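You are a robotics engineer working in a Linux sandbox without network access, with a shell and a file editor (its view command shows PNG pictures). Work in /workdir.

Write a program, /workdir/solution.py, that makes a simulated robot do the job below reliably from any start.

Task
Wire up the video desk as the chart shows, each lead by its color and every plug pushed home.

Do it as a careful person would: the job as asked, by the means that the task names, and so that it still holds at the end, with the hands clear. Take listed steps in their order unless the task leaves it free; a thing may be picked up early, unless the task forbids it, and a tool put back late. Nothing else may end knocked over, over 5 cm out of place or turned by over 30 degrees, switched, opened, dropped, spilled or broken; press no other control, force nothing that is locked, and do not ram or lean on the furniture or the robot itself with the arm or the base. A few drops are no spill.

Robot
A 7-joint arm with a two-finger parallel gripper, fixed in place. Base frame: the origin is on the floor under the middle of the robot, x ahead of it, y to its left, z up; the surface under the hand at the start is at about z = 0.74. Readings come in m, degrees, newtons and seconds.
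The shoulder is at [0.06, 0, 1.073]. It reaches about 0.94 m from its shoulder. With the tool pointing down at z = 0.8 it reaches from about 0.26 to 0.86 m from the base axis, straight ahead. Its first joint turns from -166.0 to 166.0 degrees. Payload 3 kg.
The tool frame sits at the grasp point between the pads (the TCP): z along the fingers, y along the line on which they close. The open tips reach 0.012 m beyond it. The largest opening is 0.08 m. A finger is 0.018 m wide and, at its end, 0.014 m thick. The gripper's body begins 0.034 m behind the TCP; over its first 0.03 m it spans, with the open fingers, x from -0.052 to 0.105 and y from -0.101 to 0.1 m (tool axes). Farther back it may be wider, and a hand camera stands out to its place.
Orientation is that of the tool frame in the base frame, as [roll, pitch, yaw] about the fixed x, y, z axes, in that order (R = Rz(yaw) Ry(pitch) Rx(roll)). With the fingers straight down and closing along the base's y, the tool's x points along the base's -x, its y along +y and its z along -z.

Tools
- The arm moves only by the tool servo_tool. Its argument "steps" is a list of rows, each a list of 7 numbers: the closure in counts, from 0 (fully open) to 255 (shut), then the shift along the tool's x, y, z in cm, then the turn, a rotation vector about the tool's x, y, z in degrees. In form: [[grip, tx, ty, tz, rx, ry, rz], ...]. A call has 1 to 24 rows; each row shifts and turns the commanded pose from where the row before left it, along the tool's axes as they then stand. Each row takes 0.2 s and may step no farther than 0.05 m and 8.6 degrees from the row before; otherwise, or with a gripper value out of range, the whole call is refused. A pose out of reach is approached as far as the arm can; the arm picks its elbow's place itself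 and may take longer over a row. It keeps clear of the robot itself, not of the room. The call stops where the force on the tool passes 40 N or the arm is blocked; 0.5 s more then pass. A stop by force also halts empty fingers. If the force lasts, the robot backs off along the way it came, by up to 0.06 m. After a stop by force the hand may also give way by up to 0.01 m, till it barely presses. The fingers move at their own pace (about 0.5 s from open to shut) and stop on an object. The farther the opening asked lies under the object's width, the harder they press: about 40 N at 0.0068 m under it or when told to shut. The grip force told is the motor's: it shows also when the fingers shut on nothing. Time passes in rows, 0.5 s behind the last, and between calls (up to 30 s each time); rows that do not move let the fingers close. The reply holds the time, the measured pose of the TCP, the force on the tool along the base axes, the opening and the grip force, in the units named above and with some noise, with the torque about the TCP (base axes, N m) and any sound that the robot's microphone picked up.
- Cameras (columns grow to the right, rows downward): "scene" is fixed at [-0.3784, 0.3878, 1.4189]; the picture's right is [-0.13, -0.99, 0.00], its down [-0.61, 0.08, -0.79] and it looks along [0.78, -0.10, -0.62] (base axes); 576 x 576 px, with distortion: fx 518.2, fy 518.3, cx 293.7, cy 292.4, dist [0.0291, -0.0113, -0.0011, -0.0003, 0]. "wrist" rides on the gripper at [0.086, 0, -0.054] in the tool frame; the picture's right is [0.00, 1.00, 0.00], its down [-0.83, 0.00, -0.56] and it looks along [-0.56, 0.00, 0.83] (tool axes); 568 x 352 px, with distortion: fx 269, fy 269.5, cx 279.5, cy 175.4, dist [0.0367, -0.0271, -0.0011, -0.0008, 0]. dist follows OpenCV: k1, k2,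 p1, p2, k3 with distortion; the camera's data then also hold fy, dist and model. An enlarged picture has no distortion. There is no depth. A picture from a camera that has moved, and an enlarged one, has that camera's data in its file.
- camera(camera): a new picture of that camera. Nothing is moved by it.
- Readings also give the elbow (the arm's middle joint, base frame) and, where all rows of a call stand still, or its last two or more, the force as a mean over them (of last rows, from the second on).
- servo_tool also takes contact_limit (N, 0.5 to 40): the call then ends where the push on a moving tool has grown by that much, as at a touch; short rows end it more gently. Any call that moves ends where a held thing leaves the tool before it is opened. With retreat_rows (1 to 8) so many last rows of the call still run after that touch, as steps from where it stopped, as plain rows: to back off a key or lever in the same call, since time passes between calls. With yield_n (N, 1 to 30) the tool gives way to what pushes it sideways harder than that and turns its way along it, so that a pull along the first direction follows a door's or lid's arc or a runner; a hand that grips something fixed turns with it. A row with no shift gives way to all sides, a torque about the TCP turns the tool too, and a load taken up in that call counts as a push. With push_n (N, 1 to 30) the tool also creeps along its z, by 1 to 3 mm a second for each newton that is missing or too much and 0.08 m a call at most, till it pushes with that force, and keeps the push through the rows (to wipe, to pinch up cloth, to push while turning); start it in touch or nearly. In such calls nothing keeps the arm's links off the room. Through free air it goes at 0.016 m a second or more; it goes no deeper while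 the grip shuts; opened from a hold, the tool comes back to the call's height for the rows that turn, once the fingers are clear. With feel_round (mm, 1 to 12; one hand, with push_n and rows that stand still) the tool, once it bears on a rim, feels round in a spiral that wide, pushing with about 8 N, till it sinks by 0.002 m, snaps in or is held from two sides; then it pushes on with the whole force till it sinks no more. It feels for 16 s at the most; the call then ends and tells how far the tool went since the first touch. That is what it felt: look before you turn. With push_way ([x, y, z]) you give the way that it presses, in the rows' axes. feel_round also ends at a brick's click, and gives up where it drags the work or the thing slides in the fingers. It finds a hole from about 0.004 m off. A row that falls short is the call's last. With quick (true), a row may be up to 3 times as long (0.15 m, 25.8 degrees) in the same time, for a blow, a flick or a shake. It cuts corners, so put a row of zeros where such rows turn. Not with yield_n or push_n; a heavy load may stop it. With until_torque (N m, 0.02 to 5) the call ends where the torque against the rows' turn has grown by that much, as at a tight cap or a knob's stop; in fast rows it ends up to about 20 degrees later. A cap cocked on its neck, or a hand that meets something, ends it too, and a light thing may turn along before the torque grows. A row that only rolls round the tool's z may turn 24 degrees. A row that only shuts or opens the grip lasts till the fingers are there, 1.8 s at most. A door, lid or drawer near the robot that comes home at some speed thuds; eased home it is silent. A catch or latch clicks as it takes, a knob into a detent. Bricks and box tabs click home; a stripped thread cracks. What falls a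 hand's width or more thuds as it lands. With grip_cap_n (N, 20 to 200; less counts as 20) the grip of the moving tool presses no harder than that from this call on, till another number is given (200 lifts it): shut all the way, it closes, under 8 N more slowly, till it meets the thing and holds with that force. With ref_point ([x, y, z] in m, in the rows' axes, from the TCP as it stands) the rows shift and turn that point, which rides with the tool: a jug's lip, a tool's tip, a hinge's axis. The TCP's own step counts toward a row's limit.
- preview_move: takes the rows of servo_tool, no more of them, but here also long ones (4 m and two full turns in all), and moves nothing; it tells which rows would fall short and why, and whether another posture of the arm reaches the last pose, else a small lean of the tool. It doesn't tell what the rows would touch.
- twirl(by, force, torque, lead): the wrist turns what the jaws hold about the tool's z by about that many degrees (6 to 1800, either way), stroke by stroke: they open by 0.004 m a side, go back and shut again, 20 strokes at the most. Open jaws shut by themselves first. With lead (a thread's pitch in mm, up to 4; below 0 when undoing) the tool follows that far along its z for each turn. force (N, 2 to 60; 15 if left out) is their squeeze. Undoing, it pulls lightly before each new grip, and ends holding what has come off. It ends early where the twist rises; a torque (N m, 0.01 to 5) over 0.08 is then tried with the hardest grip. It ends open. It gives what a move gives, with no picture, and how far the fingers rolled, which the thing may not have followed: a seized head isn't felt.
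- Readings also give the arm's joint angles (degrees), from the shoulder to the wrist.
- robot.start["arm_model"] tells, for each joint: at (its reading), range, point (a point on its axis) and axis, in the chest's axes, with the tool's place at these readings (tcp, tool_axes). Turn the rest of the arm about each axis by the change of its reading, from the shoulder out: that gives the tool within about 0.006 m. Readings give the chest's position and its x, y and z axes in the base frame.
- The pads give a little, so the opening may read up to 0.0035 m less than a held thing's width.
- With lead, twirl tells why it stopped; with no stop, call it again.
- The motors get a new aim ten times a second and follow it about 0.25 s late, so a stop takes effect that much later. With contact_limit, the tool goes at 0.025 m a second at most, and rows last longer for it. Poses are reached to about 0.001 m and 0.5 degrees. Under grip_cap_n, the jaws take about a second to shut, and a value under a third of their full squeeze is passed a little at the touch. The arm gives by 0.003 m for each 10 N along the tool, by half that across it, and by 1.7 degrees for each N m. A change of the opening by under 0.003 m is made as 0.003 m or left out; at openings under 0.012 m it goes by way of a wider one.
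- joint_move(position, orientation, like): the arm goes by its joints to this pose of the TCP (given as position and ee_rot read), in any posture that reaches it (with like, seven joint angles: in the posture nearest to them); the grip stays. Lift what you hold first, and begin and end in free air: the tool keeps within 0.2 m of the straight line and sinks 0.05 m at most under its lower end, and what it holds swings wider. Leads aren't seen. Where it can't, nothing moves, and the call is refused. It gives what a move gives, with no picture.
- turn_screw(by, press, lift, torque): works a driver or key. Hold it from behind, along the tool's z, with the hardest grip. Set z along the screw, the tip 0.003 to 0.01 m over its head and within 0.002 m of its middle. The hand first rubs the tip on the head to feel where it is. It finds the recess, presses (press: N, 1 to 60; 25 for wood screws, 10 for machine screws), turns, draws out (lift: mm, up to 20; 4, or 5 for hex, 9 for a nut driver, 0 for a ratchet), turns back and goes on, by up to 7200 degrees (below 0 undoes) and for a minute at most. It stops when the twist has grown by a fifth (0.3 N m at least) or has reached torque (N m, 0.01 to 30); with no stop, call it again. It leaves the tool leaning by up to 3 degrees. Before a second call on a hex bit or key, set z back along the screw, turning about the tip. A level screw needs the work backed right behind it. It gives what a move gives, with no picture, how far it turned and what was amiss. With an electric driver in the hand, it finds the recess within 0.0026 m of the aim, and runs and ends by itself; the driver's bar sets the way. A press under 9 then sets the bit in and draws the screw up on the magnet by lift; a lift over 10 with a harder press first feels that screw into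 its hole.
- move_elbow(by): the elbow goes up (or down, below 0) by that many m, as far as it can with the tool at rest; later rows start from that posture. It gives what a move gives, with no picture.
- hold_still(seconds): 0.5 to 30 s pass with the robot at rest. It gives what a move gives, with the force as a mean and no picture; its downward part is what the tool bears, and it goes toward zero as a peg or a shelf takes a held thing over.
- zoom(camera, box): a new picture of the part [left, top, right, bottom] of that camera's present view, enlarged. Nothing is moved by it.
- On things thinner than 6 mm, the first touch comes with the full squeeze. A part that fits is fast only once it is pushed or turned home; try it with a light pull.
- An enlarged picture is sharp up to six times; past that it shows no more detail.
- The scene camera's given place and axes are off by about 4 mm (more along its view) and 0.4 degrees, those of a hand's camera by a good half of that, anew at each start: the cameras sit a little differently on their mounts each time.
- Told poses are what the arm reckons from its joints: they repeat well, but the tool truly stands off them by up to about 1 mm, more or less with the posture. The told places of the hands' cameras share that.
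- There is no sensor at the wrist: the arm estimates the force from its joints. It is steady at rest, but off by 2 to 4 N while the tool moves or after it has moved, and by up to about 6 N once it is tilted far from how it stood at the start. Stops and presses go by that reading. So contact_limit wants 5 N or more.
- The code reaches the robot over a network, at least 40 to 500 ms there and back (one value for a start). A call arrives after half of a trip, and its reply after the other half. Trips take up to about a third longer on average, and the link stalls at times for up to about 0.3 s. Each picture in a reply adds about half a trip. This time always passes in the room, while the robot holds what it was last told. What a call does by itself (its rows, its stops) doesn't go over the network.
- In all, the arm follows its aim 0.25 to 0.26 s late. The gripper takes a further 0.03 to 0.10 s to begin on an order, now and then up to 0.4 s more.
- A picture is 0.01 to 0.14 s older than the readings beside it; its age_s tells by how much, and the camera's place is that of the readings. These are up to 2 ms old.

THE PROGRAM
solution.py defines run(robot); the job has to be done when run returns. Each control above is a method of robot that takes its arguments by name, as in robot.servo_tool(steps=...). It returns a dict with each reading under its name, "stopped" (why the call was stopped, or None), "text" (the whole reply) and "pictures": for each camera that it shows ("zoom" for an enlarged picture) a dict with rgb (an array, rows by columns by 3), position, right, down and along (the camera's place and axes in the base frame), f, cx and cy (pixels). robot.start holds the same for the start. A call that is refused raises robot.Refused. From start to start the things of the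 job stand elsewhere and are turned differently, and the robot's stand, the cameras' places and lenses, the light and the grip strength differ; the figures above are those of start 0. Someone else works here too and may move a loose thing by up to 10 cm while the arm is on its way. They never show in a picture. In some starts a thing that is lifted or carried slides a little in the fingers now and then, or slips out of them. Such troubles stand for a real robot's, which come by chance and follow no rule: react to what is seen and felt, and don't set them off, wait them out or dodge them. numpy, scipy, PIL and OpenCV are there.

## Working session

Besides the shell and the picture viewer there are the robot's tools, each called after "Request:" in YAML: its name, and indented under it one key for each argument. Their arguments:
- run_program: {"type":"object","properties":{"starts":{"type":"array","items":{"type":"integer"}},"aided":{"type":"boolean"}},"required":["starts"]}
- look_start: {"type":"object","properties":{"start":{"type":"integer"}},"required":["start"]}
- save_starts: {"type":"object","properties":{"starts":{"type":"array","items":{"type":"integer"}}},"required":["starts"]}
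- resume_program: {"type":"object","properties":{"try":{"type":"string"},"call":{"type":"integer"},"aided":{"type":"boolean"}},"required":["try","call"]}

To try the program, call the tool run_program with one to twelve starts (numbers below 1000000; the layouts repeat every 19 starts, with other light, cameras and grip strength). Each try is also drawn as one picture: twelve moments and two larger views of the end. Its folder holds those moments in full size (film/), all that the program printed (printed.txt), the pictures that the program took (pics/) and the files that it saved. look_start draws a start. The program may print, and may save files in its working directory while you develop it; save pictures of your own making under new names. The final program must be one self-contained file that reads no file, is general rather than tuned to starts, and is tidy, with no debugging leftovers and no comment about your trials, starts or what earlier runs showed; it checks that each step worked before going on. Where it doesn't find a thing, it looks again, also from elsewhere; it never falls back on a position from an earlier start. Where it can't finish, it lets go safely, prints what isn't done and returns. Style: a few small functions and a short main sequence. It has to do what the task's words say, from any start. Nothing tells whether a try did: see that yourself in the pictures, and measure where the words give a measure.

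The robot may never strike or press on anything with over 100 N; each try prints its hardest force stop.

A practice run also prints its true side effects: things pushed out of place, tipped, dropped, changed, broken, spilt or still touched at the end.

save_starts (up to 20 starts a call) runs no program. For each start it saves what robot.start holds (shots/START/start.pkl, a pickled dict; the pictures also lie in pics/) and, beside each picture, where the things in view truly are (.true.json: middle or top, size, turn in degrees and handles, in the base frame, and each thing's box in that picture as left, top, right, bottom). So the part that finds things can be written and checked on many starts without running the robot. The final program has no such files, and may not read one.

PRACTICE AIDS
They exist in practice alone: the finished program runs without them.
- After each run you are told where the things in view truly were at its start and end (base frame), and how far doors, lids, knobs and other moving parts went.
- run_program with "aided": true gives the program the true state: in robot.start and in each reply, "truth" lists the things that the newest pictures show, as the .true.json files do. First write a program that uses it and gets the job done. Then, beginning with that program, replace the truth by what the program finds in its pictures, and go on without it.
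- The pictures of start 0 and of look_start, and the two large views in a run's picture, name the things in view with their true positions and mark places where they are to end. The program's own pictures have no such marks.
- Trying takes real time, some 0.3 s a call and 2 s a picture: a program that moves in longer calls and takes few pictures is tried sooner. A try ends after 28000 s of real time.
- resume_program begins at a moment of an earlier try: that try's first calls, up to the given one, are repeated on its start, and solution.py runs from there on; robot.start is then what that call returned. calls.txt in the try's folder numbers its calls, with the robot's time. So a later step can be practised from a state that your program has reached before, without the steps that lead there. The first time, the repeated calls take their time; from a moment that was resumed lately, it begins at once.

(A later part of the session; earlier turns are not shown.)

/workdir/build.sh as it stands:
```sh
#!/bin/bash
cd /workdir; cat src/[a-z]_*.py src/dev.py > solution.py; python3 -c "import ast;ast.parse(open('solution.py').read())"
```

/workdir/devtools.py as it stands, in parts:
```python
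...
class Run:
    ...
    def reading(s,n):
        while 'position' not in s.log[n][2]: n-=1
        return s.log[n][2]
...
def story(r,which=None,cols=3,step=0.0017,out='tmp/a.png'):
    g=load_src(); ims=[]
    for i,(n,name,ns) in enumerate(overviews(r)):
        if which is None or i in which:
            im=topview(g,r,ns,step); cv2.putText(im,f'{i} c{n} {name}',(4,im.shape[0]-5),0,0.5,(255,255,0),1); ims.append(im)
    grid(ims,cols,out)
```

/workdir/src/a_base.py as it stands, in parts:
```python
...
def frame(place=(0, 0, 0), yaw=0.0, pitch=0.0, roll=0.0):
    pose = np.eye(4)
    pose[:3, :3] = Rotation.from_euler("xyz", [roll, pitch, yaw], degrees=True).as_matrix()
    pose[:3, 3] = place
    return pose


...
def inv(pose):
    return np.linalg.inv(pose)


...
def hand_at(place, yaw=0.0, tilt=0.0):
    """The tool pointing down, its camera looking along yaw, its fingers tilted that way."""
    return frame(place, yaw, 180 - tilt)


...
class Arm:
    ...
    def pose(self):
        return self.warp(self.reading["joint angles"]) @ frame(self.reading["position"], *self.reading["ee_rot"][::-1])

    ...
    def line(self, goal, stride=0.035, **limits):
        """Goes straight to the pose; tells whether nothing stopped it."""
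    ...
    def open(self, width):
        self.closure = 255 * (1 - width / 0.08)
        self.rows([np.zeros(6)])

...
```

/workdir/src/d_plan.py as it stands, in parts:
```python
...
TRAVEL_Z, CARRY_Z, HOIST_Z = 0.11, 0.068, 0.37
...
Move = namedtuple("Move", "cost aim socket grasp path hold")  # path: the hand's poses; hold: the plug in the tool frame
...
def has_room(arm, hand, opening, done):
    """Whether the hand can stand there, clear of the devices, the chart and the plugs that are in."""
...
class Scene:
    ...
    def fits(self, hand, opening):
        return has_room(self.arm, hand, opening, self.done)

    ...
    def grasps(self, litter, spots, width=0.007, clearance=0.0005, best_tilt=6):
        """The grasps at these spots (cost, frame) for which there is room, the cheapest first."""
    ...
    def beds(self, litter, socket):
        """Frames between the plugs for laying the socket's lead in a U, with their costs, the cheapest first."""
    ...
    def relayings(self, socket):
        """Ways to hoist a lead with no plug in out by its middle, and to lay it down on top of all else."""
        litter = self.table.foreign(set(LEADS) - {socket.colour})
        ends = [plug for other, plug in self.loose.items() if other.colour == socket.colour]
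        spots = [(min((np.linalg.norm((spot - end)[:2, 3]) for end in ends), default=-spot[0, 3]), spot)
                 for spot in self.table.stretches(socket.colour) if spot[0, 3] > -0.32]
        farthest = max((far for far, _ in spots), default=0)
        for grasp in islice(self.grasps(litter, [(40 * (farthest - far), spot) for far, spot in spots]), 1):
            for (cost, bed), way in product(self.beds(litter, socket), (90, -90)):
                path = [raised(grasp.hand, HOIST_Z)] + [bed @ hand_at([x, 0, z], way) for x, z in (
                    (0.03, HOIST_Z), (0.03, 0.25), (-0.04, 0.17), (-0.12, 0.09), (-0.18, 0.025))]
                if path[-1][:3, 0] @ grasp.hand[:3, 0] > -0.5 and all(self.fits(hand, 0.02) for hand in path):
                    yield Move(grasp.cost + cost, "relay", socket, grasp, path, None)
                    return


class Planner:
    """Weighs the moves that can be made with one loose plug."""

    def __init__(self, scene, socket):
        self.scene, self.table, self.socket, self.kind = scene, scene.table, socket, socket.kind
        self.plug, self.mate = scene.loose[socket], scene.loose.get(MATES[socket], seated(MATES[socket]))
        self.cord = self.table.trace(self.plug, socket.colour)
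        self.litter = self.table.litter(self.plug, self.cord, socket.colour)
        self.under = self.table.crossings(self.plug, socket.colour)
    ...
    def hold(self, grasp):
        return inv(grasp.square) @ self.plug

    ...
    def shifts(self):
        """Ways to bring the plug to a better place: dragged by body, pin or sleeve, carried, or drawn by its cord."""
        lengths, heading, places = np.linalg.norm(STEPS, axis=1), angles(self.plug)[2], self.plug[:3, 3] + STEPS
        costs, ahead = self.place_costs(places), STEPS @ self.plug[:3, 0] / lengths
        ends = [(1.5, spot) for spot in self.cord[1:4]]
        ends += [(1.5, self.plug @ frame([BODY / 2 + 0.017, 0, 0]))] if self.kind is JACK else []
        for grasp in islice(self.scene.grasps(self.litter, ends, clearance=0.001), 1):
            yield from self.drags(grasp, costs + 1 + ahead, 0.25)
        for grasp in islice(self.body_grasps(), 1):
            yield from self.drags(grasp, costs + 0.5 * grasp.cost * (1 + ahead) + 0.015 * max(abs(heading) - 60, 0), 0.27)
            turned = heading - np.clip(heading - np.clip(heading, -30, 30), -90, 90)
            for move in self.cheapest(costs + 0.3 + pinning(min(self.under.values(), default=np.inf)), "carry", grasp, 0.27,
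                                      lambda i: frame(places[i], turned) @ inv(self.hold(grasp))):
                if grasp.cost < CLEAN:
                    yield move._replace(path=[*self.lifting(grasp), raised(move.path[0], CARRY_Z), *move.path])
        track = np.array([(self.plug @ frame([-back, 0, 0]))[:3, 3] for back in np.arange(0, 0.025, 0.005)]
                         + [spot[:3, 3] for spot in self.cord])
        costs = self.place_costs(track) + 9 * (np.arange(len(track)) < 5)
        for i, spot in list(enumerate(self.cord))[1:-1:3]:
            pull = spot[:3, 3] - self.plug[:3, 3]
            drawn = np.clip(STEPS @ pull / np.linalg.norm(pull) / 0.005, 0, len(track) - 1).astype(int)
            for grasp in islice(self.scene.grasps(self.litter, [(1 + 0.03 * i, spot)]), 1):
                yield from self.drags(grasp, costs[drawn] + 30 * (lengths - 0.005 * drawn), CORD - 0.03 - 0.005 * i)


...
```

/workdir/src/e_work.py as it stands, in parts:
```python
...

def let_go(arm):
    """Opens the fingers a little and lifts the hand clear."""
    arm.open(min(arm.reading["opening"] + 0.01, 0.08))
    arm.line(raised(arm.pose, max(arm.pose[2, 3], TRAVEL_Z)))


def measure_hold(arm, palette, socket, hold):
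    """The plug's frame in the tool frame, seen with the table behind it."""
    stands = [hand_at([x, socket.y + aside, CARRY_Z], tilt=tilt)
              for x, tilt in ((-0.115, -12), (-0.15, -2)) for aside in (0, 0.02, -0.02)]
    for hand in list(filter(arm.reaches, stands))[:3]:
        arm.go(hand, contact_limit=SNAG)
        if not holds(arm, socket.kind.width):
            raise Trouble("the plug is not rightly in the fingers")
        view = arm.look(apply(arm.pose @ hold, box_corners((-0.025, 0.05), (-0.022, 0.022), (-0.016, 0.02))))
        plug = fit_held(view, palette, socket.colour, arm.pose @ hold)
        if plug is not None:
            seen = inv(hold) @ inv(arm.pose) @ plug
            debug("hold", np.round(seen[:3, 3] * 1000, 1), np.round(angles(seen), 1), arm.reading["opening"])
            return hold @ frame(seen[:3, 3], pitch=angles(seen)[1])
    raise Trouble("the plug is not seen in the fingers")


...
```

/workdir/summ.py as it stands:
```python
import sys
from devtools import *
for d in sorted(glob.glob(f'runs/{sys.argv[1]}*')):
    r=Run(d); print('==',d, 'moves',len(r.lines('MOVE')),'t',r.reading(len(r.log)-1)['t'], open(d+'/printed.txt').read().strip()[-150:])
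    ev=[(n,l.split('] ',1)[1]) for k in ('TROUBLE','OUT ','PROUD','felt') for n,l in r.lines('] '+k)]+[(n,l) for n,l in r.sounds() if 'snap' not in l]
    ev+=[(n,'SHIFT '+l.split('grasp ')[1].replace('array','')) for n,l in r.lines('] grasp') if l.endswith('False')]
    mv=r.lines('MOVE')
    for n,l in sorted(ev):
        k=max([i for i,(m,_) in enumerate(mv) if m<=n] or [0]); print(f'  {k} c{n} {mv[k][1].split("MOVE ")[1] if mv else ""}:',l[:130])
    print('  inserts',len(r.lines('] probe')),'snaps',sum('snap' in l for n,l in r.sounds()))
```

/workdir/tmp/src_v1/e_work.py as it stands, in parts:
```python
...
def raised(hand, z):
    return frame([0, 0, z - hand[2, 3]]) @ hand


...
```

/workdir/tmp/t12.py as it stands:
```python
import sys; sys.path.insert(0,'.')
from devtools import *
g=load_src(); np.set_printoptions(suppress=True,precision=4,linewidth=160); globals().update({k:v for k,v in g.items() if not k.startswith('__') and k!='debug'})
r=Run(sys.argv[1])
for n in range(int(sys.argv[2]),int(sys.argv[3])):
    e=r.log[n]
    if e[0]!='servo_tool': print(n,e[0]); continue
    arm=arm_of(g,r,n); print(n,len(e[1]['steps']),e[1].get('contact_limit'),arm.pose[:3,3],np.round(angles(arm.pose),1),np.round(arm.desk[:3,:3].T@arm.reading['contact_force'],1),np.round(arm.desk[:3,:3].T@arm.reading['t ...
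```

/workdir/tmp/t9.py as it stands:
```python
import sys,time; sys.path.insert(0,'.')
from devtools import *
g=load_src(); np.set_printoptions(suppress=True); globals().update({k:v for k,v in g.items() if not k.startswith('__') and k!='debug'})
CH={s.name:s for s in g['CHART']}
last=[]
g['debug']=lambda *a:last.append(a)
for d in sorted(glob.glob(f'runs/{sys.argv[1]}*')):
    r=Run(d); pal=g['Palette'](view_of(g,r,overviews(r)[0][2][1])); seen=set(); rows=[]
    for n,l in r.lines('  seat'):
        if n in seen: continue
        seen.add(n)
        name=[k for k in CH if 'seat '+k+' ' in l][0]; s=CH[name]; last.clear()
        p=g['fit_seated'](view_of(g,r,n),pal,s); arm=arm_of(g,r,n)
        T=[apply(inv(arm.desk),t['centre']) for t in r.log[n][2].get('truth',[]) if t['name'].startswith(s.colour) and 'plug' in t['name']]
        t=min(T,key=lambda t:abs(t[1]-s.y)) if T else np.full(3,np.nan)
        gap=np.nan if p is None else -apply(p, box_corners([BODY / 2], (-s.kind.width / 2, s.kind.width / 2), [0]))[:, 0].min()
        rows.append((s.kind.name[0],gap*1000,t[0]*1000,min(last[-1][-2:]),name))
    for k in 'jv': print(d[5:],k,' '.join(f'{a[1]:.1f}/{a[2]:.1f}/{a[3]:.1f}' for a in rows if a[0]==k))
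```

View /workdir/tmp/a.png

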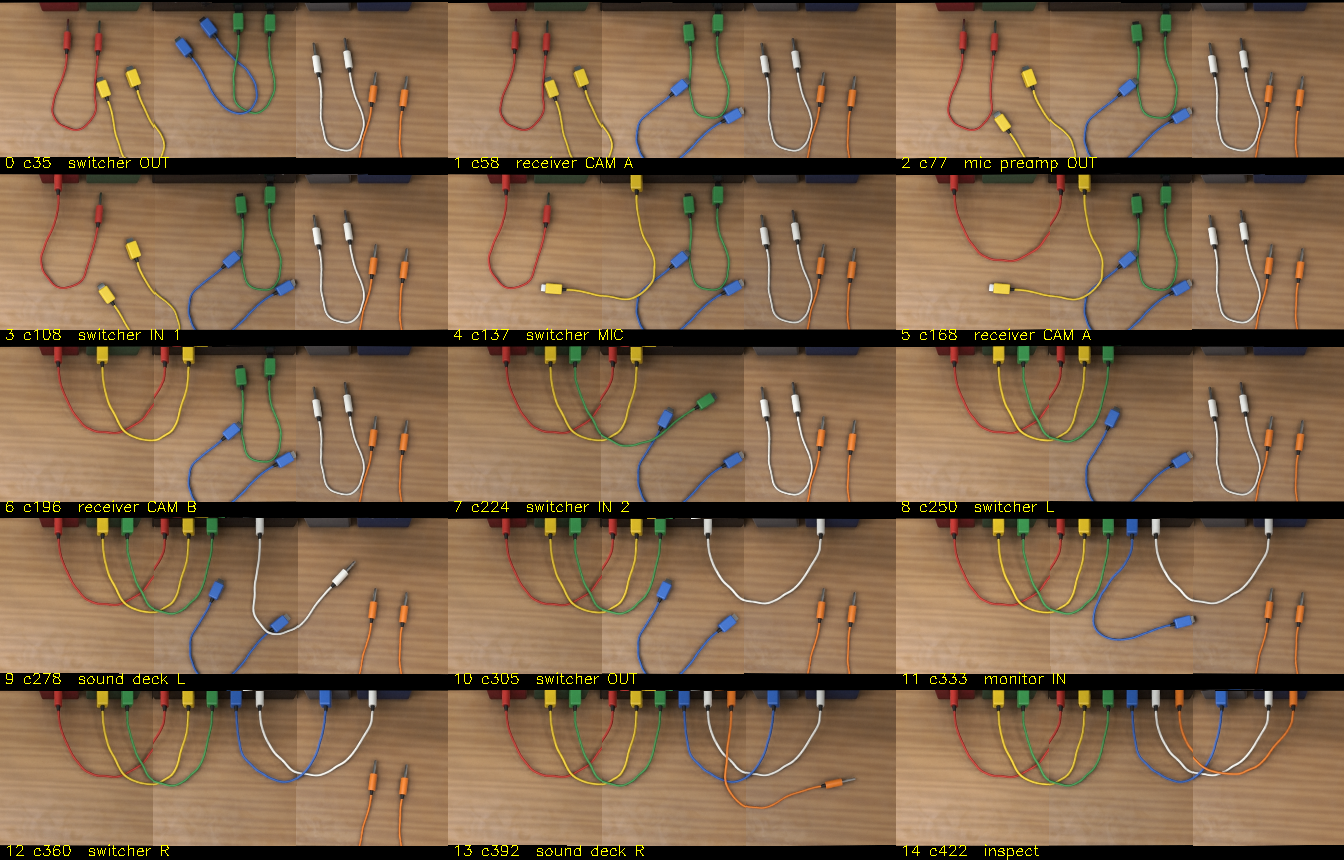

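```bash
cd /workdir; python3 tmp/t12.py 025_start41 155 170; python3 tmp/t12.py 025_start41 298 318; python3 - <<'E'
from devtools import *
r=Run('025_start41'); story(r,range(3,15),cols=3,step=0.0021)
print(r.log[165][2]['text'][:600])
E
```

```text
155 7 None [-0.0722 -0.1132  0.1114] [179.8  13.6 179.8] [ 2.3 -1.6  0.3] [0.23 0.39 0.08] 0.0331 
156 3 None [-0.0728 -0.1137  0.0445] [-180.    14.3  179.8] [ 1.9  0.8 -1.5] [-0.06  0.26  0.04] 0.0331 
157 7 8 [-0.0727 -0.1137  0.0154] [-179.9   13.9  179.4] [ 2.1 -0.7 -0.5] [ 0.08  0.21 -0.05] 0.0331 
158 1 None [-0.0726 -0.1138  0.0154] [-179.9   13.9  179.4] [ 2.1 -0.6 -0.6] [ 0.08  0.2  -0.04] 0.02 
159 2 None [-0.0726 -0.1136  0.0176] [-179.9   13.9  179.4] [ 2.4 -0.4 -2. ] [ 0.08  0.13 -0.04] 0.02 
160 2 8 [-0.0874 -0.1138  0.0193] [-180.     9.3  179.8] [ 3.5 -2.4 -1.6] [ 0.44  0.4  -0.05] 0.02 
161 3 8 [-0.0871 -0.1133  0.0689] [-180.     9.3  179.9] [ 3.   0.5 -2.8] [ 0.02  0.23 -0.19] 0.02 
162 4 8 [-0.0731 -0.2144  0.0671] [179.8  14.4 179.8] [ 1.3 -0.1 -0.9] [ 0.13  0.18 -0.04] 0.02 
163 3 8 [-0.0726 -0.213   0.0156] [-179.9   13.9  179.4] [ 2.1 -1.   1.2] [ 0.11  0.26 -0.01] 0.02 
164 1 None [-0.0726 -0.213   0.0156] [-179.9   13.9  179.4] [ 2.3 -1.   1.2] [0.13 0.27 0.  ] 0.0302 
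165 4 None [-0.0724 -0.2132  0.1103] [-180.    13.9  179.4] [-0.1 -1.1 -3.5] [ 0.08  0.04 -0.21] 0.0302 
166 1 None [-0.0723 -0.2132  0.1102] [-180.    13.9  179.4] [ 0.  -1.1 -3.5] [ 0.08  0.04 -0.21] 0.08 
167 8 None [-0.1697 -0.3005  0.3   ] [ 180.  -15. -180.] [ 0.4 -0.2 -0.8] [ 0.16 -0.06 -0.14] 0.08 
168 zoom
169 10 None [-0.1698  0.0001  0.3008] [-180.   -14.9 -180. ] [-0.1 -1.1 -0.1] [ 0.27 -0.11 -0.14] 0.08 
298 7 None [-0.1114  0.1783  0.1132] [179.7  13.8 159.2] [ 1.2 -0.1 -1. ] [ 0.06  0.17 -0.18] 0.0331 
299 3 None [-0.1112  0.1766  0.0447] [-179.9   14.1  159.9] [ 0.8 -1.8 -0.5] [ 0.16  0.12 -0.01] 0.0331 
300 2 None [-0.112   0.1775  0.0459] [-179.8   14.1  159.9] [ 1.  -2.3 -1. ] [0.19 0.18 0.01] 0.0331 
301 8 8 [-0.1112  0.1777  0.0144] [179.9  13.7 159.3] [ 1.8 -0.9 -0.2] [0.16 0.1  0.06] 0.0331 
302 1 None [-0.1112  0.1777  0.0143] [179.9  13.7 159.3] [ 1.8 -1.1 -0.4] [0.16 0.1  0.07] 0.0203 
303 2 None [-0.1116  0.1775  0.0163] [179.9  13.7 159.3] [ 1.8 -1.  -0.7] [ 0.06  0.11 -0.04] 0.0203 
304 2 8 [-0.1248  0.1822  0.0199] [179.8   9.6 159.8] [ 2.3 -0.3  0.3] [ 0.13  0.4  -0.08] 0.0203 
305 3 8 [-0.1241  0.1827  0.0678] [-179.9    9.4  159.7] [ 2.1 -0.5 -1.2] [ 0.27  0.31 -0.1 ] 0.0203 
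306 4 8 [-0.2107  0.1876  0.0687] [-179.9   13.9  159.5] [ 2.5 -1.1 -1.1] [ 0.2   0.45 -0.01] 0.0203 
307 3 8 [-0.2174  0.1865  0.014 ] [-179.9   12.7  159.8] [ 0.4  0.6 -1.6] [ 0.18  0.06 -0.04] 0.02 stopped in row 3: the force on
308 3 8 [-0.2109  0.1876  0.0676] [-179.9   14.1  159.6] [ 1.3 -0.6 -1.4] [ 0.03  0.25 -0.23] 0.02 
309 4 8 [-0.1243  0.1826  0.0683] [-179.9    9.4  159.6] [-0.3 -0.3 -1.4] [-0.03 -0.1  -0.13] 0.02 
310 3 8 [-0.1249  0.1818  0.0194] [-179.9    9.4  159.7] [ 2.5 -0.2  0.5] [0.04 0.38 0.12] 0.02 
311 2 8 [-0.1114  0.1778  0.0153] [179.8  14.  159.2] [ 1.5 -0.2 -0.7] [ 0.02  0.16 -0.06] 0.02 
312 1 None [-0.1115  0.1778  0.0152] [179.8  14.  159.2] [ 1.3 -0.4 -0.6] [ 0.05  0.15 -0.07] 0.0302 
313 4 None [-0.1107  0.1771  0.1095] [179.8  14.  159.1] [ 0.8 -0.5 -1.2] [ 0.11  0.05 -0.03] 0.0302 
314 1 None [-0.1106  0.1771  0.1094] [179.8  14.  159.1] [ 0.5 -0.8 -0.9] [ 0.13  0.03 -0.05] 0.08 
315 9 None [-0.2097  0.3505  0.3009] [-179.9   -8.   179.8] [ 1.4  1.1 -2.3] [ 0.05  0.05 -0.12] 0.08 
316 zoom
317 10 None [-0.2094  0.049   0.2992] [179.7  -8.  179.9] [ 0.4  0.9 -1.8] [-0.03  0.13 -0.07] 0.08 
t: 269.5
position: [0.6047, 0.204, 0.85]
ee_rot: [180.0, 13.9, -135.7]
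contact_force: [0.7, -0.9, -3.5]
torque: [0.03, 0.09, -0.21]
opening: 0.0302
grip_force: 0.1
joint angles: [-3.0, 24.4, 21.5, 129.3, -8.0, 15.6, -21.0]
elbow: [0.2619, 0.02, 1.3291]
joints allow a turn about the tool's z of: [190.0, -230.0]
chest position: [0.0001, 0.0001, 1.073]
chest axes: [[1.0, 0.0, 0.0], [0.0, 1.0, 0.0], [0.0, 0.0, 1.0]]
heard: thud
```

View /workdir/tmp/a.png

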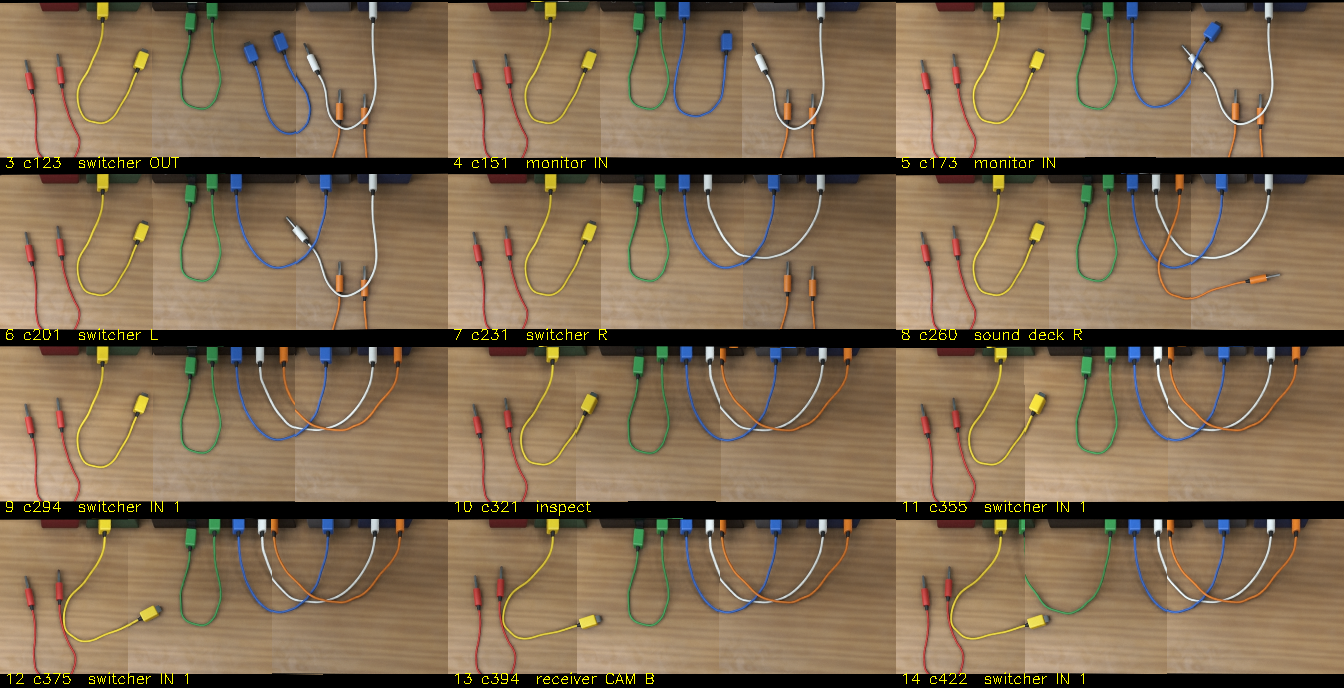

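```bash
cd /workdir; python3 - <<'E'
p='src/d_plan.py'; s=open(p).read()
old=s[s.index("        for grasp in islice(self.grasps(litter, [(40 * (farthest"):s.index("class Planner:")]
new='''        for grasp in islice(self.grasps(litter, [(40 * (farthest - far), spot) for far, spot in spots]), 1):
            way = -90 if sum((inv(grasp.hand) @ end)[1, 3] for end in ends) > 0 else 90  # keeps it the same side up
            for cost, bed in self.beds(litter, socket):
                path = [raised(grasp.hand, HOIST_Z), hand_at([*bed[:2, 3], HOIST_Z])]
                path += [bed @ hand_at([x, 0, z], way)
                         for x, z in ((0.03, HOIST_Z), (0.03, 0.25), (-0.04, 0.17), (-0.12, 0.09), (-0.18, 0.025))]
                if all(self.fits(hand, 0.02) for hand in path):
                    yield Move(grasp.cost + cost, "relay", socket, grasp, path, None)
                    return


'''
s=s.replace(old,new)
s=s.replace("lambda i: frame(places[i], turned) @ inv(self.hold(grasp))):","lambda i: frame(places[i] + [0, 0, 0.003], turned) @ inv(self.hold(grasp))):")
open(p,'w').write(s)
p='src/e_work.py'; s=open(p).read()
old=s[s.index("def let_go(arm):"):s.index("def measure_hold(")]
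new='''def let_go(arm):
    """Opens the fingers a little, then all the way once they are over the plugs, and lifts the hand clear."""
    for opening, z in ((min(arm.reading["opening"] + 0.01, 0.08), arm.pose[2, 3] + 0.025), (0.08, TRAVEL_Z)):
        arm.open(opening)
        arm.line(raised(arm.pose, max(arm.pose[2, 3], z)))


'''
s=s.replace(old,new)
open(p,'w').write(s)
E
grep -n "arm.open(0.08)" src/*.py
```

```text
src/e_work.py:10:    arm.open(0.08)
src/e_work.py:195:        arm.open(0.08)
```

```bash
cd /workdir; python3 - <<'E'
p='src/e_work.py'; s=open(p).read()
old=s[s.index("def let_go(arm):"):s.index("def measure_hold(")]
new='''def let_go(arm, done):
    """Opens the fingers, wide if there is room, and lifts the hand clear."""
    wide = 0.045 if has_room(arm, arm.pose, 0.045, done) else 0
    arm.open(np.clip(arm.reading["opening"] + 0.01, wide, 0.08))
    arm.line(raised(arm.pose, max(arm.pose[2, 3], TRAVEL_Z)))


'''
s=s.replace(old,new).replace("let_go(arm)\n","let_go(arm, done)\n")
open(p,'w').write(s)
E
grep -n "let_go" src/*.py; ./build.sh
```

```text
src/e_work.py:52:def let_go(arm, done):
src/e_work.py:184:        let_go(arm, done)
src/e_work.py:251:        let_go(arm, done)
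src/e_work.py:263:        let_go(arm, done)
```

Request:
run_program:
  starts: [57,58,61,62,63,64,65,66]

```text
start 57: the program ran to its end; ended at 887 s after 537 calls; force stops 0; side effects: none; picture: runs/026_start57/film.png
truly, at the start (base frame, m): red lead middle [0.047, 0.44, 0.743]; red jack plug middle [0.106, 0.553, 0.747], turned -43.0 degrees; red jack plug middle [0.154, 0.509, 0.747], turned -43.0 degrees; yellow lead middle [0.169, 0.433, 0.743]; yellow video plug middle [0.266, 0.501, 0.747], turned -71.0 degrees; yellow video plug middle [0.287, 0.439, 0.747], turned -71.0 degrees; green lead middle [0.284, 0.355, 0.743]; green video plug middle [0.378, 0.426, 0.747], turned -69.0 degrees; green video plug middle [0.401, 0.364, 0.747], turned -69.0 degrees; blue lead middle [0.368, 0.274, 0.743]; blue video plug middle [0.467, 0.338, 0.747], turned -73.0 degrees; blue video plug middle [0.486, 0.275, 0.747], turned -73.0 degrees; white lead middle [0.449, 0.076, 0.743]; white jack plug middle [0.531, 0.174, 0.747], turned -55.0 degrees; white jack plug middle [0.569, 0.12, 0.747], turned -55.0 degrees; orange lead middle [0.544, -0.074, 0.742]
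truly, at the end (base frame, m): red lead middle [0.261, 0.485, 0.759]; red jack plug middle [0.257, 0.646, 0.776], turned -45.0 degrees; red jack plug middle [0.419, 0.483, 0.776], turned -45.0 degrees; yellow lead middle [0.301, 0.436, 0.757]; yellow video plug middle [0.31, 0.577, 0.776], turned -44.0 degrees; yellow video plug middle [0.443, 0.443, 0.776], turned -47.0 degrees; green lead middle [0.337, 0.401, 0.757]; green video plug middle [0.344, 0.543, 0.776], turned -45.0 degrees; green video plug middle [0.477, 0.41, 0.776], turned -45.0 degrees; blue lead middle [0.505, 0.235, 0.757]; blue video plug middle [0.509, 0.378, 0.776], turned -45.0 degrees; blue video plug middle [0.649, 0.239, 0.776], turned -45.0 degrees; white lead middle [0.56, 0.19, 0.759]; white jack plug middle [0.549, 0.353, 0.776], turned -45.0 degrees; white jack plug middle [0.72, 0.182, 0.776], turned -45.0 degrees; orange lead middle [0.591, 0.16, 0.759]
All plugs are home.

start 58: the program ran to its end; ended at 937 s after 474 calls; force stops 0; side effects: none; picture: runs/026_start58/film.png
truly, at the start (base frame, m): red lead middle [0.446, 0.312, 0.743]; red jack plug middle [0.568, 0.275, 0.747], turned -122.0 degrees; red jack plug middle [0.534, 0.219, 0.747], turned -122.0 degrees; yellow lead middle [0.495, 0.125, 0.743]; yellow video plug middle [0.61, 0.15, 0.747], turned -94.0 degrees; yellow video plug middle [0.605, 0.084, 0.747], turned -94.0 degrees; green lead middle [0.552, -0.134, 0.743]; green video plug middle [0.66, -0.11, 0.747], turned -82.0 degrees; green video plug middle [0.668, -0.176, 0.747], turned -83.0 degrees; blue lead middle [0.455, -0.194, 0.743]; blue video plug middle [0.573, -0.186, 0.747], turned -102.0 degrees; blue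 video plug middle [0.558, -0.25, 0.747], turned -102.0 degrees; white lead middle [0.502, -0.333, 0.743]; white jack plug middle [0.628, -0.306, 0.747], turned -93.0 degrees; white jack plug middle [0.624, -0.372, 0.747], turned -93.0 degrees; orange lead middle [0.371, -0.381, 0.742]
truly, at the end (base frame, m): red lead middle [0.578, 0.109, 0.758]; red jack plug middle [0.688, 0.225, 0.776], turned -90.0 degrees; red jack plug middle [0.688, -0.005, 0.776], turned -90.0 degrees; yellow lead middle [0.572, 0.044, 0.756]; yellow video plug middle [0.677, 0.139, 0.776], turned -90.0 degrees; yellow video plug middle [0.677, -0.051, 0.776], turned -90.0 degrees; green lead middle [0.573, 0.009, 0.759]; green video plug middle [0.677, 0.091, 0.776], turned -89.0 degrees; green video plug middle [0.677, -0.097, 0.776], turned -90.0 degrees; blue lead middle [0.573, -0.241, 0.757]; blue video plug middle [0.677, -0.143, 0.776], turned -90.0 degrees; blue video plug middle [0.677, -0.34, 0.776], turned -90.0 degrees; white lead middle [0.581, -0.312, 0.756]; white jack plug middle [0.688, -0.189, 0.776], turned -90.0 degrees; white jack plug middle [0.688, -0.431, 0.776], turned -90.0 degrees; orange lead middle [0.581, -0.355, 0.759]
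All plugs are home.

start 61: the program ran to its end; ended at 931 s after 523 calls; force stops 0; side effects: none; picture: runs/026_start61/film.png
truly, at the start (base frame, m): red lead middle [0.267, 0.498, 0.743]; red jack plug middle [0.362, 0.598, 0.747], turned -51.0 degrees; red jack plug middle [0.381, 0.53, 0.747], turned -59.0 degrees; yellow lead middle [0.333, 0.416, 0.743]; yellow video plug middle [0.414, 0.492, 0.747], turned -67.0 degrees; yellow video plug middle [0.453, 0.442, 0.747], turned -63.0 degrees; green lead middle [0.405, 0.286, 0.743]; green video plug middle [0.486, 0.372, 0.747], turned -60.0 degrees; green video plug middle [0.519, 0.315, 0.747], turned -60.0 degrees; blue lead middle [0.498, 0.196, 0.743]; blue video plug middle [0.582, 0.279, 0.747], turned -61.0 degrees; blue video plug middle [0.613, 0.222, 0.747], turned -61.0 degrees; white lead middle [0.631, 0.148, 0.743]; white jack plug middle [0.73, 0.23, 0.747], turned -65.0 degrees; white jack plug middle [0.757, 0.17, 0.747], turned -65.0 degrees; orange lead middle [0.85, -0.027, 0.743]
truly, at the end (base frame, m): red lead middle [0.401, 0.486, 0.758]; red jack plug middle [0.398, 0.645, 0.776], turned -45.0 degrees; red jack plug middle [0.561, 0.483, 0.776], turned -45.0 degrees; yellow lead middle [0.445, 0.435, 0.756]; yellow video plug middle [0.451, 0.577, 0.776], turned -45.0 degrees; yellow video plug middle [0.586, 0.443, 0.776], turned -45.0 degrees; green lead middle [0.478, 0.401, 0.759]; green video plug middle [0.485, 0.543, 0.776], turned -45.0 degrees; green video plug middle [0.618, 0.41, 0.776], turned -45.0 degrees; blue lead middle [0.648, 0.233, 0.758]; blue video plug middle [0.651, 0.378, 0.776], turned -45.0 degrees; blue video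 plug middle [0.79, 0.238, 0.776], turned -45.0 degrees; white lead middle [0.702, 0.191, 0.757]; white jack plug middle [0.691, 0.353, 0.776], turned -45.0 degrees; white jack plug middle [0.862, 0.182, 0.776], turned -45.0 degrees; orange lead middle [0.734, 0.157, 0.76]
All plugs are home.

start 62: the program ran to its end; ended at 942 s after 498 calls; force stops 0; side effects: none; picture: runs/026_start62/film.png
truly, at the start (base frame, m): red lead middle [0.244, 0.471, 0.743]; red jack plug middle [0.281, 0.593, 0.747], turned -32.0 degrees; red jack plug middle [0.337, 0.559, 0.747], turned -32.0 degrees; yellow lead middle [0.461, 0.383, 0.743]; yellow video plug middle [0.525, 0.482, 0.747], turned -49.0 degrees; yellow video plug middle [0.568, 0.432, 0.747], turned -49.0 degrees; green lead middle [0.424, 0.286, 0.744]; green video plug middle [0.467, 0.396, 0.748], turned -37.0 degrees; green video plug middle [0.519, 0.356, 0.747], turned -38.0 degrees; blue lead middle [0.547, 0.296, 0.743]; blue video plug middle [0.641, 0.372, 0.747], turned -73.0 degrees; blue video plug middle [0.661, 0.309, 0.747], turned -73.0 degrees; white lead middle [0.687, 0.101, 0.743]; white jack plug middle [0.704, 0.215, 0.747], turned -9.0 degrees; white jack plug middle [0.769, 0.205, 0.747], turned -9.0 degrees; orange lead middle [0.65, -0.012, 0.743]
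truly, at the end (base frame, m): red lead middle [0.402, 0.485, 0.759]; red jack plug middle [0.398, 0.646, 0.776], turned -45.0 degrees; red jack plug middle [0.561, 0.483, 0.776], turned -45.0 degrees; yellow lead middle [0.444, 0.435, 0.756]; yellow video plug middle [0.452, 0.577, 0.776], turned -43.0 degrees; yellow video plug middle [0.586, 0.443, 0.776], turned -45.0 degrees; green lead middle [0.476, 0.403, 0.759]; green video plug middle [0.486, 0.543, 0.776], turned -45.0 degrees; green video plug middle [0.618, 0.41, 0.776], turned -45.0 degrees; blue lead middle [0.651, 0.231, 0.757]; blue video plug middle [0.651, 0.378, 0.776], turned -45.0 degrees; blue video plug middle [0.79, 0.239, 0.776], turned -45.0 degrees; white lead middle [0.699, 0.195, 0.757]; white jack plug middle [0.691, 0.353, 0.776], turned -45.0 degrees; white jack plug middle [0.862, 0.182, 0.776], turned -45.0 degrees; orange lead middle [0.732, 0.159, 0.761]
All plugs are home.

start 63: the program ran to its end; ended at 911 s after 491 calls; force stops 0; side effects: none; picture: runs/026_start63/film.png
truly, at the start (base frame, m): red lead middle [0.053, 0.519, 0.743]; red jack plug middle [0.162, 0.587, 0.747], turned -73.0 degrees; red jack plug middle [0.181, 0.525, 0.747], turned -73.0 degrees; yellow lead middle [0.329, 0.432, 0.743]; yellow video plug middle [0.367, 0.515, 0.747], turned -13.0 degrees; yellow video plug middle [0.432, 0.5, 0.747], turned -13.0 degrees; green lead middle [0.299, 0.339, 0.743]; green video plug middle [0.39, 0.413, 0.747], turned -67.0 degrees; green video plug middle [0.416, 0.352, 0.747], turned -67.0 degrees; blue lead middle [0.453, 0.302, 0.743]; blue video plug middle [0.473, 0.424, 0.747], turned -35.0 degrees; blue video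 plug middle [0.527, 0.386, 0.747], turned -35.0 degrees; white lead middle [0.56, 0.124, 0.743]; white jack plug middle [0.581, 0.25, 0.747], turned -23.0 degrees; white jack plug middle [0.641, 0.224, 0.747], turned -24.0 degrees; orange lead middle [0.622, 0.041, 0.743]
truly, at the end (base frame, m): red lead middle [0.296, 0.52, 0.76]; red jack plug middle [0.292, 0.681, 0.776], turned -45.0 degrees; red jack plug middle [0.454, 0.518, 0.776], turned -45.0 degrees; yellow lead middle [0.326, 0.493, 0.757]; yellow video plug middle [0.345, 0.613, 0.776], turned -45.0 degrees; yellow video plug middle [0.48, 0.478, 0.776], turned -45.0 degrees; green lead middle [0.371, 0.438, 0.757]; green video plug middle [0.379, 0.579, 0.776], turned -45.0 degrees; green video plug middle [0.512, 0.446, 0.776], turned -45.0 degrees; blue lead middle [0.55, 0.263, 0.758]; blue video plug middle [0.545, 0.413, 0.776], turned -45.0 degrees; blue video plug middle [0.684, 0.274, 0.776], turned -45.0 degrees; white lead middle [0.593, 0.228, 0.757]; white jack plug middle [0.585, 0.388, 0.776], turned -45.0 degrees; white jack plug middle [0.756, 0.217, 0.776], turned -45.0 degrees; orange lead middle [0.627, 0.195, 0.758]
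All plugs are home.

start 64: the program ran to its end; ended at 757 s after 449 calls; force stops 0; side effects: none; picture: runs/026_start64/film.png
truly, at the start (base frame, m): red lead middle [0.077, 0.568, 0.743]; red jack plug middle [0.174, 0.652, 0.747], turned -64.0 degrees; red jack plug middle [0.203, 0.592, 0.747], turned -64.0 degrees; yellow lead middle [0.335, 0.372, 0.743]; yellow video plug middle [0.371, 0.485, 0.747], turned -34.0 degrees; yellow video plug middle [0.425, 0.448, 0.747], turned -34.0 degrees; green lead middle [0.324, 0.242, 0.744]; green video plug middle [0.345, 0.359, 0.748], turned -27.0 degrees; green video plug middle [0.404, 0.327, 0.747], turned -27.0 degrees; blue lead middle [0.395, 0.152, 0.744]; blue video plug middle [0.454, 0.254, 0.747], turned -46.0 degrees; blue video plug middle [0.5, 0.206, 0.748], turned -47.0 degrees; white lead middle [0.486, 0.179, 0.743]; white jack plug middle [0.581, 0.265, 0.747], turned -63.0 degrees; white jack plug middle [0.611, 0.207, 0.747], turned -63.0 degrees; orange lead middle [0.554, 0.034, 0.743]
truly, at the end (base frame, m): red lead middle [0.261, 0.485, 0.76]; red jack plug middle [0.257, 0.646, 0.776], turned -45.0 degrees; red jack plug middle [0.419, 0.483, 0.776], turned -45.0 degrees; yellow lead middle [0.301, 0.438, 0.756]; yellow video plug middle [0.31, 0.577, 0.776], turned -43.0 degrees; yellow video plug middle [0.444, 0.443, 0.776], turned -46.0 degrees; green lead middle [0.337, 0.401, 0.758]; green video plug middle [0.344, 0.543, 0.776], turned -45.0 degrees; green video plug middle [0.477, 0.41, 0.776], turned -45.0 degrees; blue lead middle [0.505, 0.235, 0.757]; blue video plug middle [0.51, 0.378, 0.776], turned -45.0 degrees; blue video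 plug middle [0.649, 0.239, 0.776], turned -45.0 degrees; white lead middle [0.562, 0.19, 0.756]; white jack plug middle [0.549, 0.353, 0.776], turned -45.0 degrees; white jack plug middle [0.72, 0.182, 0.776], turned -45.0 degrees; orange lead middle [0.592, 0.157, 0.76]
All plugs are home.

start 65: the program ran to its end; ended at 814 s after 426 calls; force stops 0; side effects: none; picture: runs/026_start65/film.png
truly, at the start (base frame, m): red lead middle [0.161, 0.506, 0.743]; red jack plug middle [0.265, 0.58, 0.747], turned -70.0 degrees; red jack plug middle [0.288, 0.518, 0.747], turned -70.0 degrees; yellow lead middle [0.279, 0.238, 0.742]; yellow video plug middle [0.325, 0.346, 0.747], turned -39.0 degrees; yellow video plug middle [0.376, 0.305, 0.747], turned -39.0 degrees; green lead middle [0.282, 0.447, 0.743]; green video plug middle [0.381, 0.511, 0.747], turned -74.0 degrees; green video plug middle [0.4, 0.448, 0.747], turned -74.0 degrees; blue lead middle [0.546, 0.194, 0.743]; blue video plug middle [0.563, 0.311, 0.747], turned -24.0 degrees; blue video plug middle [0.623, 0.283, 0.747], turned -24.0 degrees; white lead middle [0.536, 0.094, 0.744]; white jack plug middle [0.618, 0.194, 0.747], turned -55.0 degrees; white jack plug middle [0.656, 0.139, 0.747], turned -54.0 degrees; orange lead middle [0.616, -0.029, 0.743]
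truly, at the end (base frame, m): red lead middle [0.329, 0.488, 0.757]; red jack plug middle [0.327, 0.645, 0.776], turned -45.0 degrees; red jack plug middle [0.49, 0.483, 0.776], turned -45.0 degrees; yellow lead middle [0.378, 0.432, 0.757]; yellow video plug middle [0.381, 0.577, 0.776], turned -45.0 degrees; yellow video plug middle [0.515, 0.443, 0.776], turned -45.0 degrees; green lead middle [0.403, 0.406, 0.758]; green video plug middle [0.415, 0.543, 0.776], turned -45.0 degrees; green video plug middle [0.548, 0.41, 0.776], turned -45.0 degrees; blue lead middle [0.575, 0.236, 0.756]; blue video plug middle [0.58, 0.378, 0.776], turned -45.0 degrees; blue video plug middle [0.72, 0.238, 0.776], turned -45.0 degrees; white lead middle [0.629, 0.192, 0.758]; white jack plug middle [0.62, 0.353, 0.776], turned -45.0 degrees; white jack plug middle [0.791, 0.182, 0.776], turned -45.0 degrees; orange lead middle [0.662, 0.16, 0.758]
All plugs are home.

start 66: the program ran to its end; ended at 867 s after 449 calls; force stops 0; side effects: none; picture: runs/026_start66/film.png
truly, at the start (base frame, m): red lead middle [0.292, 0.267, 0.743]; red jack plug middle [0.419, 0.255, 0.747], turned -110.0 degrees; red jack plug middle [0.396, 0.194, 0.747], turned -110.0 degrees; yellow lead middle [0.38, 0.1, 0.743]; yellow video plug middle [0.498, 0.095, 0.747], turned -109.0 degrees; yellow video plug middle [0.477, 0.032, 0.747], turned -109.0 degrees; green lead middle [0.444, -0.01, 0.743]; green video plug middle [0.566, -0.01, 0.747], turned -112.0 degrees; green video plug middle [0.54, -0.071, 0.747], turned -112.0 degrees; blue lead middle [0.404, -0.183, 0.743]; blue video plug middle [0.521, -0.168, 0.747], turned -99.0 degrees; blue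 video plug middle [0.511, -0.234, 0.747], turned -99.0 degrees; white lead middle [0.352, -0.376, 0.743]; white jack plug middle [0.462, -0.31, 0.747], turned -74.0 degrees; white jack plug middle [0.481, -0.374, 0.747], turned -74.0 degrees; orange lead middle [0.315, -0.47, 0.743]
truly, at the end (base frame, m): red lead middle [0.478, 0.108, 0.76]; red jack plug middle [0.588, 0.225, 0.776], turned -90.0 degrees; red jack plug middle [0.588, -0.005, 0.776], turned -90.0 degrees; yellow lead middle [0.472, 0.048, 0.756]; yellow video plug middle [0.577, 0.139, 0.776], turned -90.0 degrees; yellow video plug middle [0.577, -0.051, 0.776], turned -90.0 degrees; green lead middle [0.472, -0.011, 0.758]; green video plug middle [0.577, 0.091, 0.776], turned -89.0 degrees; green video plug middle [0.577, -0.097, 0.776], turned -91.0 degrees; blue lead middle [0.473, -0.24, 0.757]; blue video plug middle [0.577, -0.143, 0.776], turned -90.0 degrees; blue video plug middle [0.577, -0.34, 0.776], turned -90.0 degrees; white lead middle [0.48, -0.311, 0.759]; white jack plug middle [0.588, -0.189, 0.776], turned -90.0 degrees; white jack plug middle [0.588, -0.431, 0.776], turned -90.0 degrees; orange lead middle [0.481, -0.355, 0.76]
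All plugs are home.
```

```bash
cd /workdir; python3 summ.py 026
```

```text
== runs/026_start57 moves 20 t 887.2 All plugs are home.
  0 c45 receiver CAM A: TROUBLE the arm was stopped: stopped in row 2: the held thing left the tool; the commanded pose is
  6 c180 switcher IN 1: SHIFT drag 0.0 2.22 [-0.135  0.179] 154 [-0.08  0.02] False
  7 c199 switcher IN 1: SHIFT drag 0.0 1.45 [-0.189  0.153] 108 [-0.02  0.04] False
  8 c218 switcher IN 1: SHIFT carry 0.85 2.36 [-0.197  0.152] 101 [-0.013  0.038] False
  11 c295 mic preamp OUT: SHIFT drag 1.12 3.26 [-0.223  0.352] -158 [-0.06 -0.03] False
  14 c370 switcher L: SHIFT drag 0.0 2.36 [-0.145 -0.184] -132 [-0.07 -0.  ] False
  inserts 12 snaps 12
== runs/026_start58 moves 16 t 936.4 All plugs are home.
  8 c260 monitor IN: SHIFT drag 0.0 1.59 [-0.136 -0.129] 145 [-0.04  0.05] False
  9 c281 monitor IN: SHIFT drag 0.0 1.08 [-0.166 -0.101] 114 [-0.03  0.01] False
  11 c332 switcher R: SHIFT drag 1.12 2.54 [-0.179 -0.158] -180 [-0.09 -0.01] False
  inserts 12 snaps 12
== runs/026_start61 moves 19 t 930.8 All plugs are home.
  0 c37 receiver CAM B: SHIFT drag 0.0 1.46 [-0.142  0.09 ] 165 [-0.09  0.01] False
  2 c83 receiver CAM B: SHIFT drag 0.0 1.43 [-0.177  0.131] -119 [-0.03 -0.06] False
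  4 c129 monitor IN: SHIFT drag 0.0 0.71 [-0.158 -0.106] 164 [-0.07 -0.03] False
  6 c174 sound deck R: SHIFT drag 2.89 4.05 [-0.178 -0.504] 176 [-0.03 -0.  ] False
  7 c193 switcher R: SHIFT relay 0.0 0.82 [-0.25  -0.458] 90 [-0.04   0.042] False
  11 c305 receiver CAM B: SHIFT drag 0.0 1.56 [-0.205  0.12 ] -102 [-0.   -0.05] False
  inserts 12 snaps 12
== runs/026_start62 moves 17 t 942.0 All plugs are home.
  1 c69 switcher L: SHIFT carry 0.0 2.14 [-0.101 -0.183] -135 [0.029 0.011] False
  3 c117 switcher IN 2: SHIFT drag 1.3 2.58 [-0.202  0.041] -165 [-0.09 -0.04] False
  9 c283 receiver CAM B: SHIFT drag 2.05 4.87 [-0.218  0.141] 172 [-0.08  0.08] False
  11 c330 receiver CAM B: SHIFT carry 1.55 2.61 [-0.155  0.143] 173 [-0.07 -0.02] False
  inserts 12 snaps 12
== runs/026_start63 moves 15 t 910.7 All plugs are home.
  2 c95 monitor IN: SHIFT drag 0.0 2.48 [-0.053 -0.03 ] -170 [-0.06 -0.  ] False
  13 c407 inspect: PROUD sound deck L 0.0005895707380712475
  inserts 12 snaps 12
== runs/026_start64 moves 15 t 757.0 All plugs are home.
  2 c92 switcher R: SHIFT drag 0.0 2.16 [-0.114 -0.297] 163 [-0.1   0.01] False
  4 c143 switcher R: SHIFT drag 0.0 1.9 [-0.166 -0.255] -123 [-0.04 -0.05] False
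  inserts 12 snaps 12
== runs/026_start65 moves 14 t 813.5 All plugs are home.
  9 c288 receiver CAM A: SHIFT drag 0.0 1.86 [-0.195  0.17 ] -109 [-0.03 -0.02] False
  inserts 12 snaps 12
== runs/026_start66 moves 15 t 866.0 All plugs are home.
  3 c121 switcher IN 1: SHIFT carry 0.91 2.7 [-0.112  0.151] 150 [-0.   -0.07] False
  9 c283 switcher L: SHIFT drag 0.0 2.37 [-0.136 -0.191] -135 [-0.08 -0.01] False
  inserts 12 snaps 12
```

```bash
cd /workdir; grep -n "MOVE sound deck L" -A14 runs/026_start63/debug.txt | grep -v "option\|order\|under" | cut -c1-150; grep "seat sound deck L" -A8 runs/026_start63/debug.txt | grep -v "seat [^s]" | cut -c1-150 | head -16; python3 tmp/t9.py 026 2>&1 | tail -15 | cut -c1-250; python3 - <<'E'
from devtools import *
r=Run('026_start61'); story(r,range(3,15),cols=3,step=0.0021)
E
```

```text
101:[200 396.5] MOVE sound deck L
102-[202 404.7] hover [-0.09   -0.2177  0.0075] [  0.    0.  -32.7]
103-[202 404.7] grasp insert 0.0 0.0 [-0.093 -0.216] 147 [-0.012  0.008] True
104-[207 416.9] closed 0.0138 [0.8, 0.3, -0.5] [ 0.0003 -0.0005 -0.0001]
105-[212 427.9]   share 0.58 9
106-[212 427.9] hold [-1.  -0.2  0.9] [0.  0.7 0.1] 0.0138
107-[215 436.7] probe [-0.0194 -0.      0.0001] False 0
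108-[216 439.7] press [-0.0246 -0.3112  0.043 ] [-21.4   0.4   0.4] 0 True
109-[217 440.8] press [-0.0227 -0.311   0.043 ] [-20.9   0.    1. ] 0 True
110-[218 441.8] press [-0.0212 -0.3109  0.043 ] [-21.4  -0.1   1.2] 1 True
111-[219 442.9] press [-0.0198 -0.3111  0.0431] [-26.2   1.3   3.1] 1 True
112-[220 443.9] press [-0.0198 -0.3111  0.0431] [-30.8   2.2   4.3] 1 True
[407 812.9]   seat sound deck L [-0.6 -0.   0.4] [0.  0.1 0.1] 1.0 1.0
[407 812.9] PROUD sound deck L 0.0005895707380712475
[412 821.7] closed 0.0065 [0.4, 0.1, 1.8] [-0.0002  0.0004 -0.0003]
[413 823.6] press [-0.0474 -0.3115  0.0423] [-26.5   4.3   5.9] 0 True
[421 833.7]   seat switcher R [-0.1 -0.3  0.2] [0.  0.  0.1] 1.0 1.0
[424 836.7]   seat switcher L [-0.3 -0.3  0.5] [-0.1  0.2  0.2] 1.0 1.0
[427 839.7]   seat switcher OUT [ 0.5 -0.4 -0.1] [-0.  -0.1 -0.1] 1.0 1.0
[430 842.8]   seat switcher IN 2 [ 0.5 -0.2 -0.5] [ 0.1 -0.3 -0.3] 1.0 1.0
--
[461 879.4]   seat sound deck L [-0.6 -0.2  0.4] [0.  0.1 0.1] 1.0 1.0
[467 885.9]   seat switcher R [ 0.2 -0.3  0.2] [ 0.  -0.   0.2] 1.0 1.0
[470 889.0]   seat switcher L [-0.2 -0.3  0.5] [-0.1  0.2  0.2] 1.0 1.0
[473 892.0]   seat switcher OUT [ 0.5 -0.5 -0.1] [ 0.  -0.1 -0.1] 1.0 1.0
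[476 895.1]   seat switcher IN 2 [ 1.  -0.2 -0.4] [ 0.1 -0.3 -0.4] 1.0 1.0
[479 898.2]   seat switcher IN 1 [ 0.7 -0.  -0.5] [-0.  -0.3  0. ] 1.0 1.0
[482 901.2]   seat switcher MIC [ 0.3  0.  -0. ] [ 0.  -0.1 -0.2] 1.0 1.0
026_start57 v -0.9/nan/1.0 -1.6/nan/1.0 -0.8/nan/1.0 -1.6/nan/1.0 -1.4/nan/1.0 -1.8/nan/1.0
026_start58 j -0.8/nan/0.9 -1.0/nan/0.9 -0.2/nan/0.9 -0.7/nan/0.9 -0.5/nan/1.0 -0.0/nan/1.0
026_start58 v -1.4/nan/1.0 -1.5/nan/1.0 -1.0/nan/1.0 -1.6/nan/1.0 -1.3/nan/1.0 -1.5/nan/1.0
026_start61 j -1.1/nan/1.0 -0.9/nan/0.9 -0.5/nan/1.0 -0.7/nan/1.0 -0.7/nan/1.0 -0.7/nan/1.0
026_start61 v -1.6/nan/1.0 -1.6/nan/1.0 -1.6/nan/1.0 -1.5/nan/1.0 -1.7/nan/1.0 -1.8/nan/0.8
026_start62 j -0.8/nan/1.0 -0.8/nan/0.9 -1.2/nan/0.9 -0.6/nan/0.9 -1.2/nan/1.0 -1.1/nan/1.0
026_start62 v -2.2/nan/0.8 -1.5/nan/1.0 -1.9/nan/1.0 -1.6/nan/1.0 -1.5/nan/1.0 -0.7/nan/1.0
026_start63 j 0.2/nan/0.9 0.6/nan/1.0 0.2/nan/1.0 0.3/nan/1.0 -0.0/nan/1.0 -0.2/nan/1.0 0.4/nan/0.9 0.6/nan/1.0 -0.2/nan/1.0 0.3/nan/1.0 -0.2/nan/1.0 -0.1/nan/1.0
026_start63 v -0.5/nan/1.0 -0.5/nan/1.0 -0.4/nan/1.0 -0.7/nan/1.0 -1.0/nan/1.0 -1.0/nan/1.0 -0.5/nan/1.0 -0.5/nan/1.0 -0.9/nan/1.0 -0.7/nan/1.0 -0.9/nan/1.0 -0.7/nan/1.0
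026_start64 j -0.9/nan/1.0 -0.9/nan/1.0 -0.9/nan/0.9 -0.9/nan/0.9 -1.3/nan/1.0 -1.1/nan/0.9
026_start64 v -1.7/nan/1.0 -1.5/nan/1.0 -1.6/nan/1.0 -1.6/nan/1.0 -2.0/nan/1.0 -1.1/nan/1.0
026_start65 j -0.7/nan/1.0 -1.2/nan/1.0 -1.1/nan/0.9 -0.7/nan/1.0 -1.3/nan/1.0 -0.9/nan/1.0
026_start65 v -1.9/nan/0.9 -1.5/nan/0.9 -1.4/nan/1.0 -1.3/nan/1.0 -1.7/nan/0.9 -1.2/nan/1.0
026_start66 j -1.2/nan/1.0 -1.1/nan/0.9 -0.8/nan/0.9 -0.7/nan/0.9 -0.9/nan/0.9 -1.1/nan/1.0
026_start66 v -1.1/nan/1.0 -1.5/nan/1.0 -1.4/nan/1.0 -1.1/nan/1.0 -1.3/nan/0.9 -1.7/nan/1.0
```

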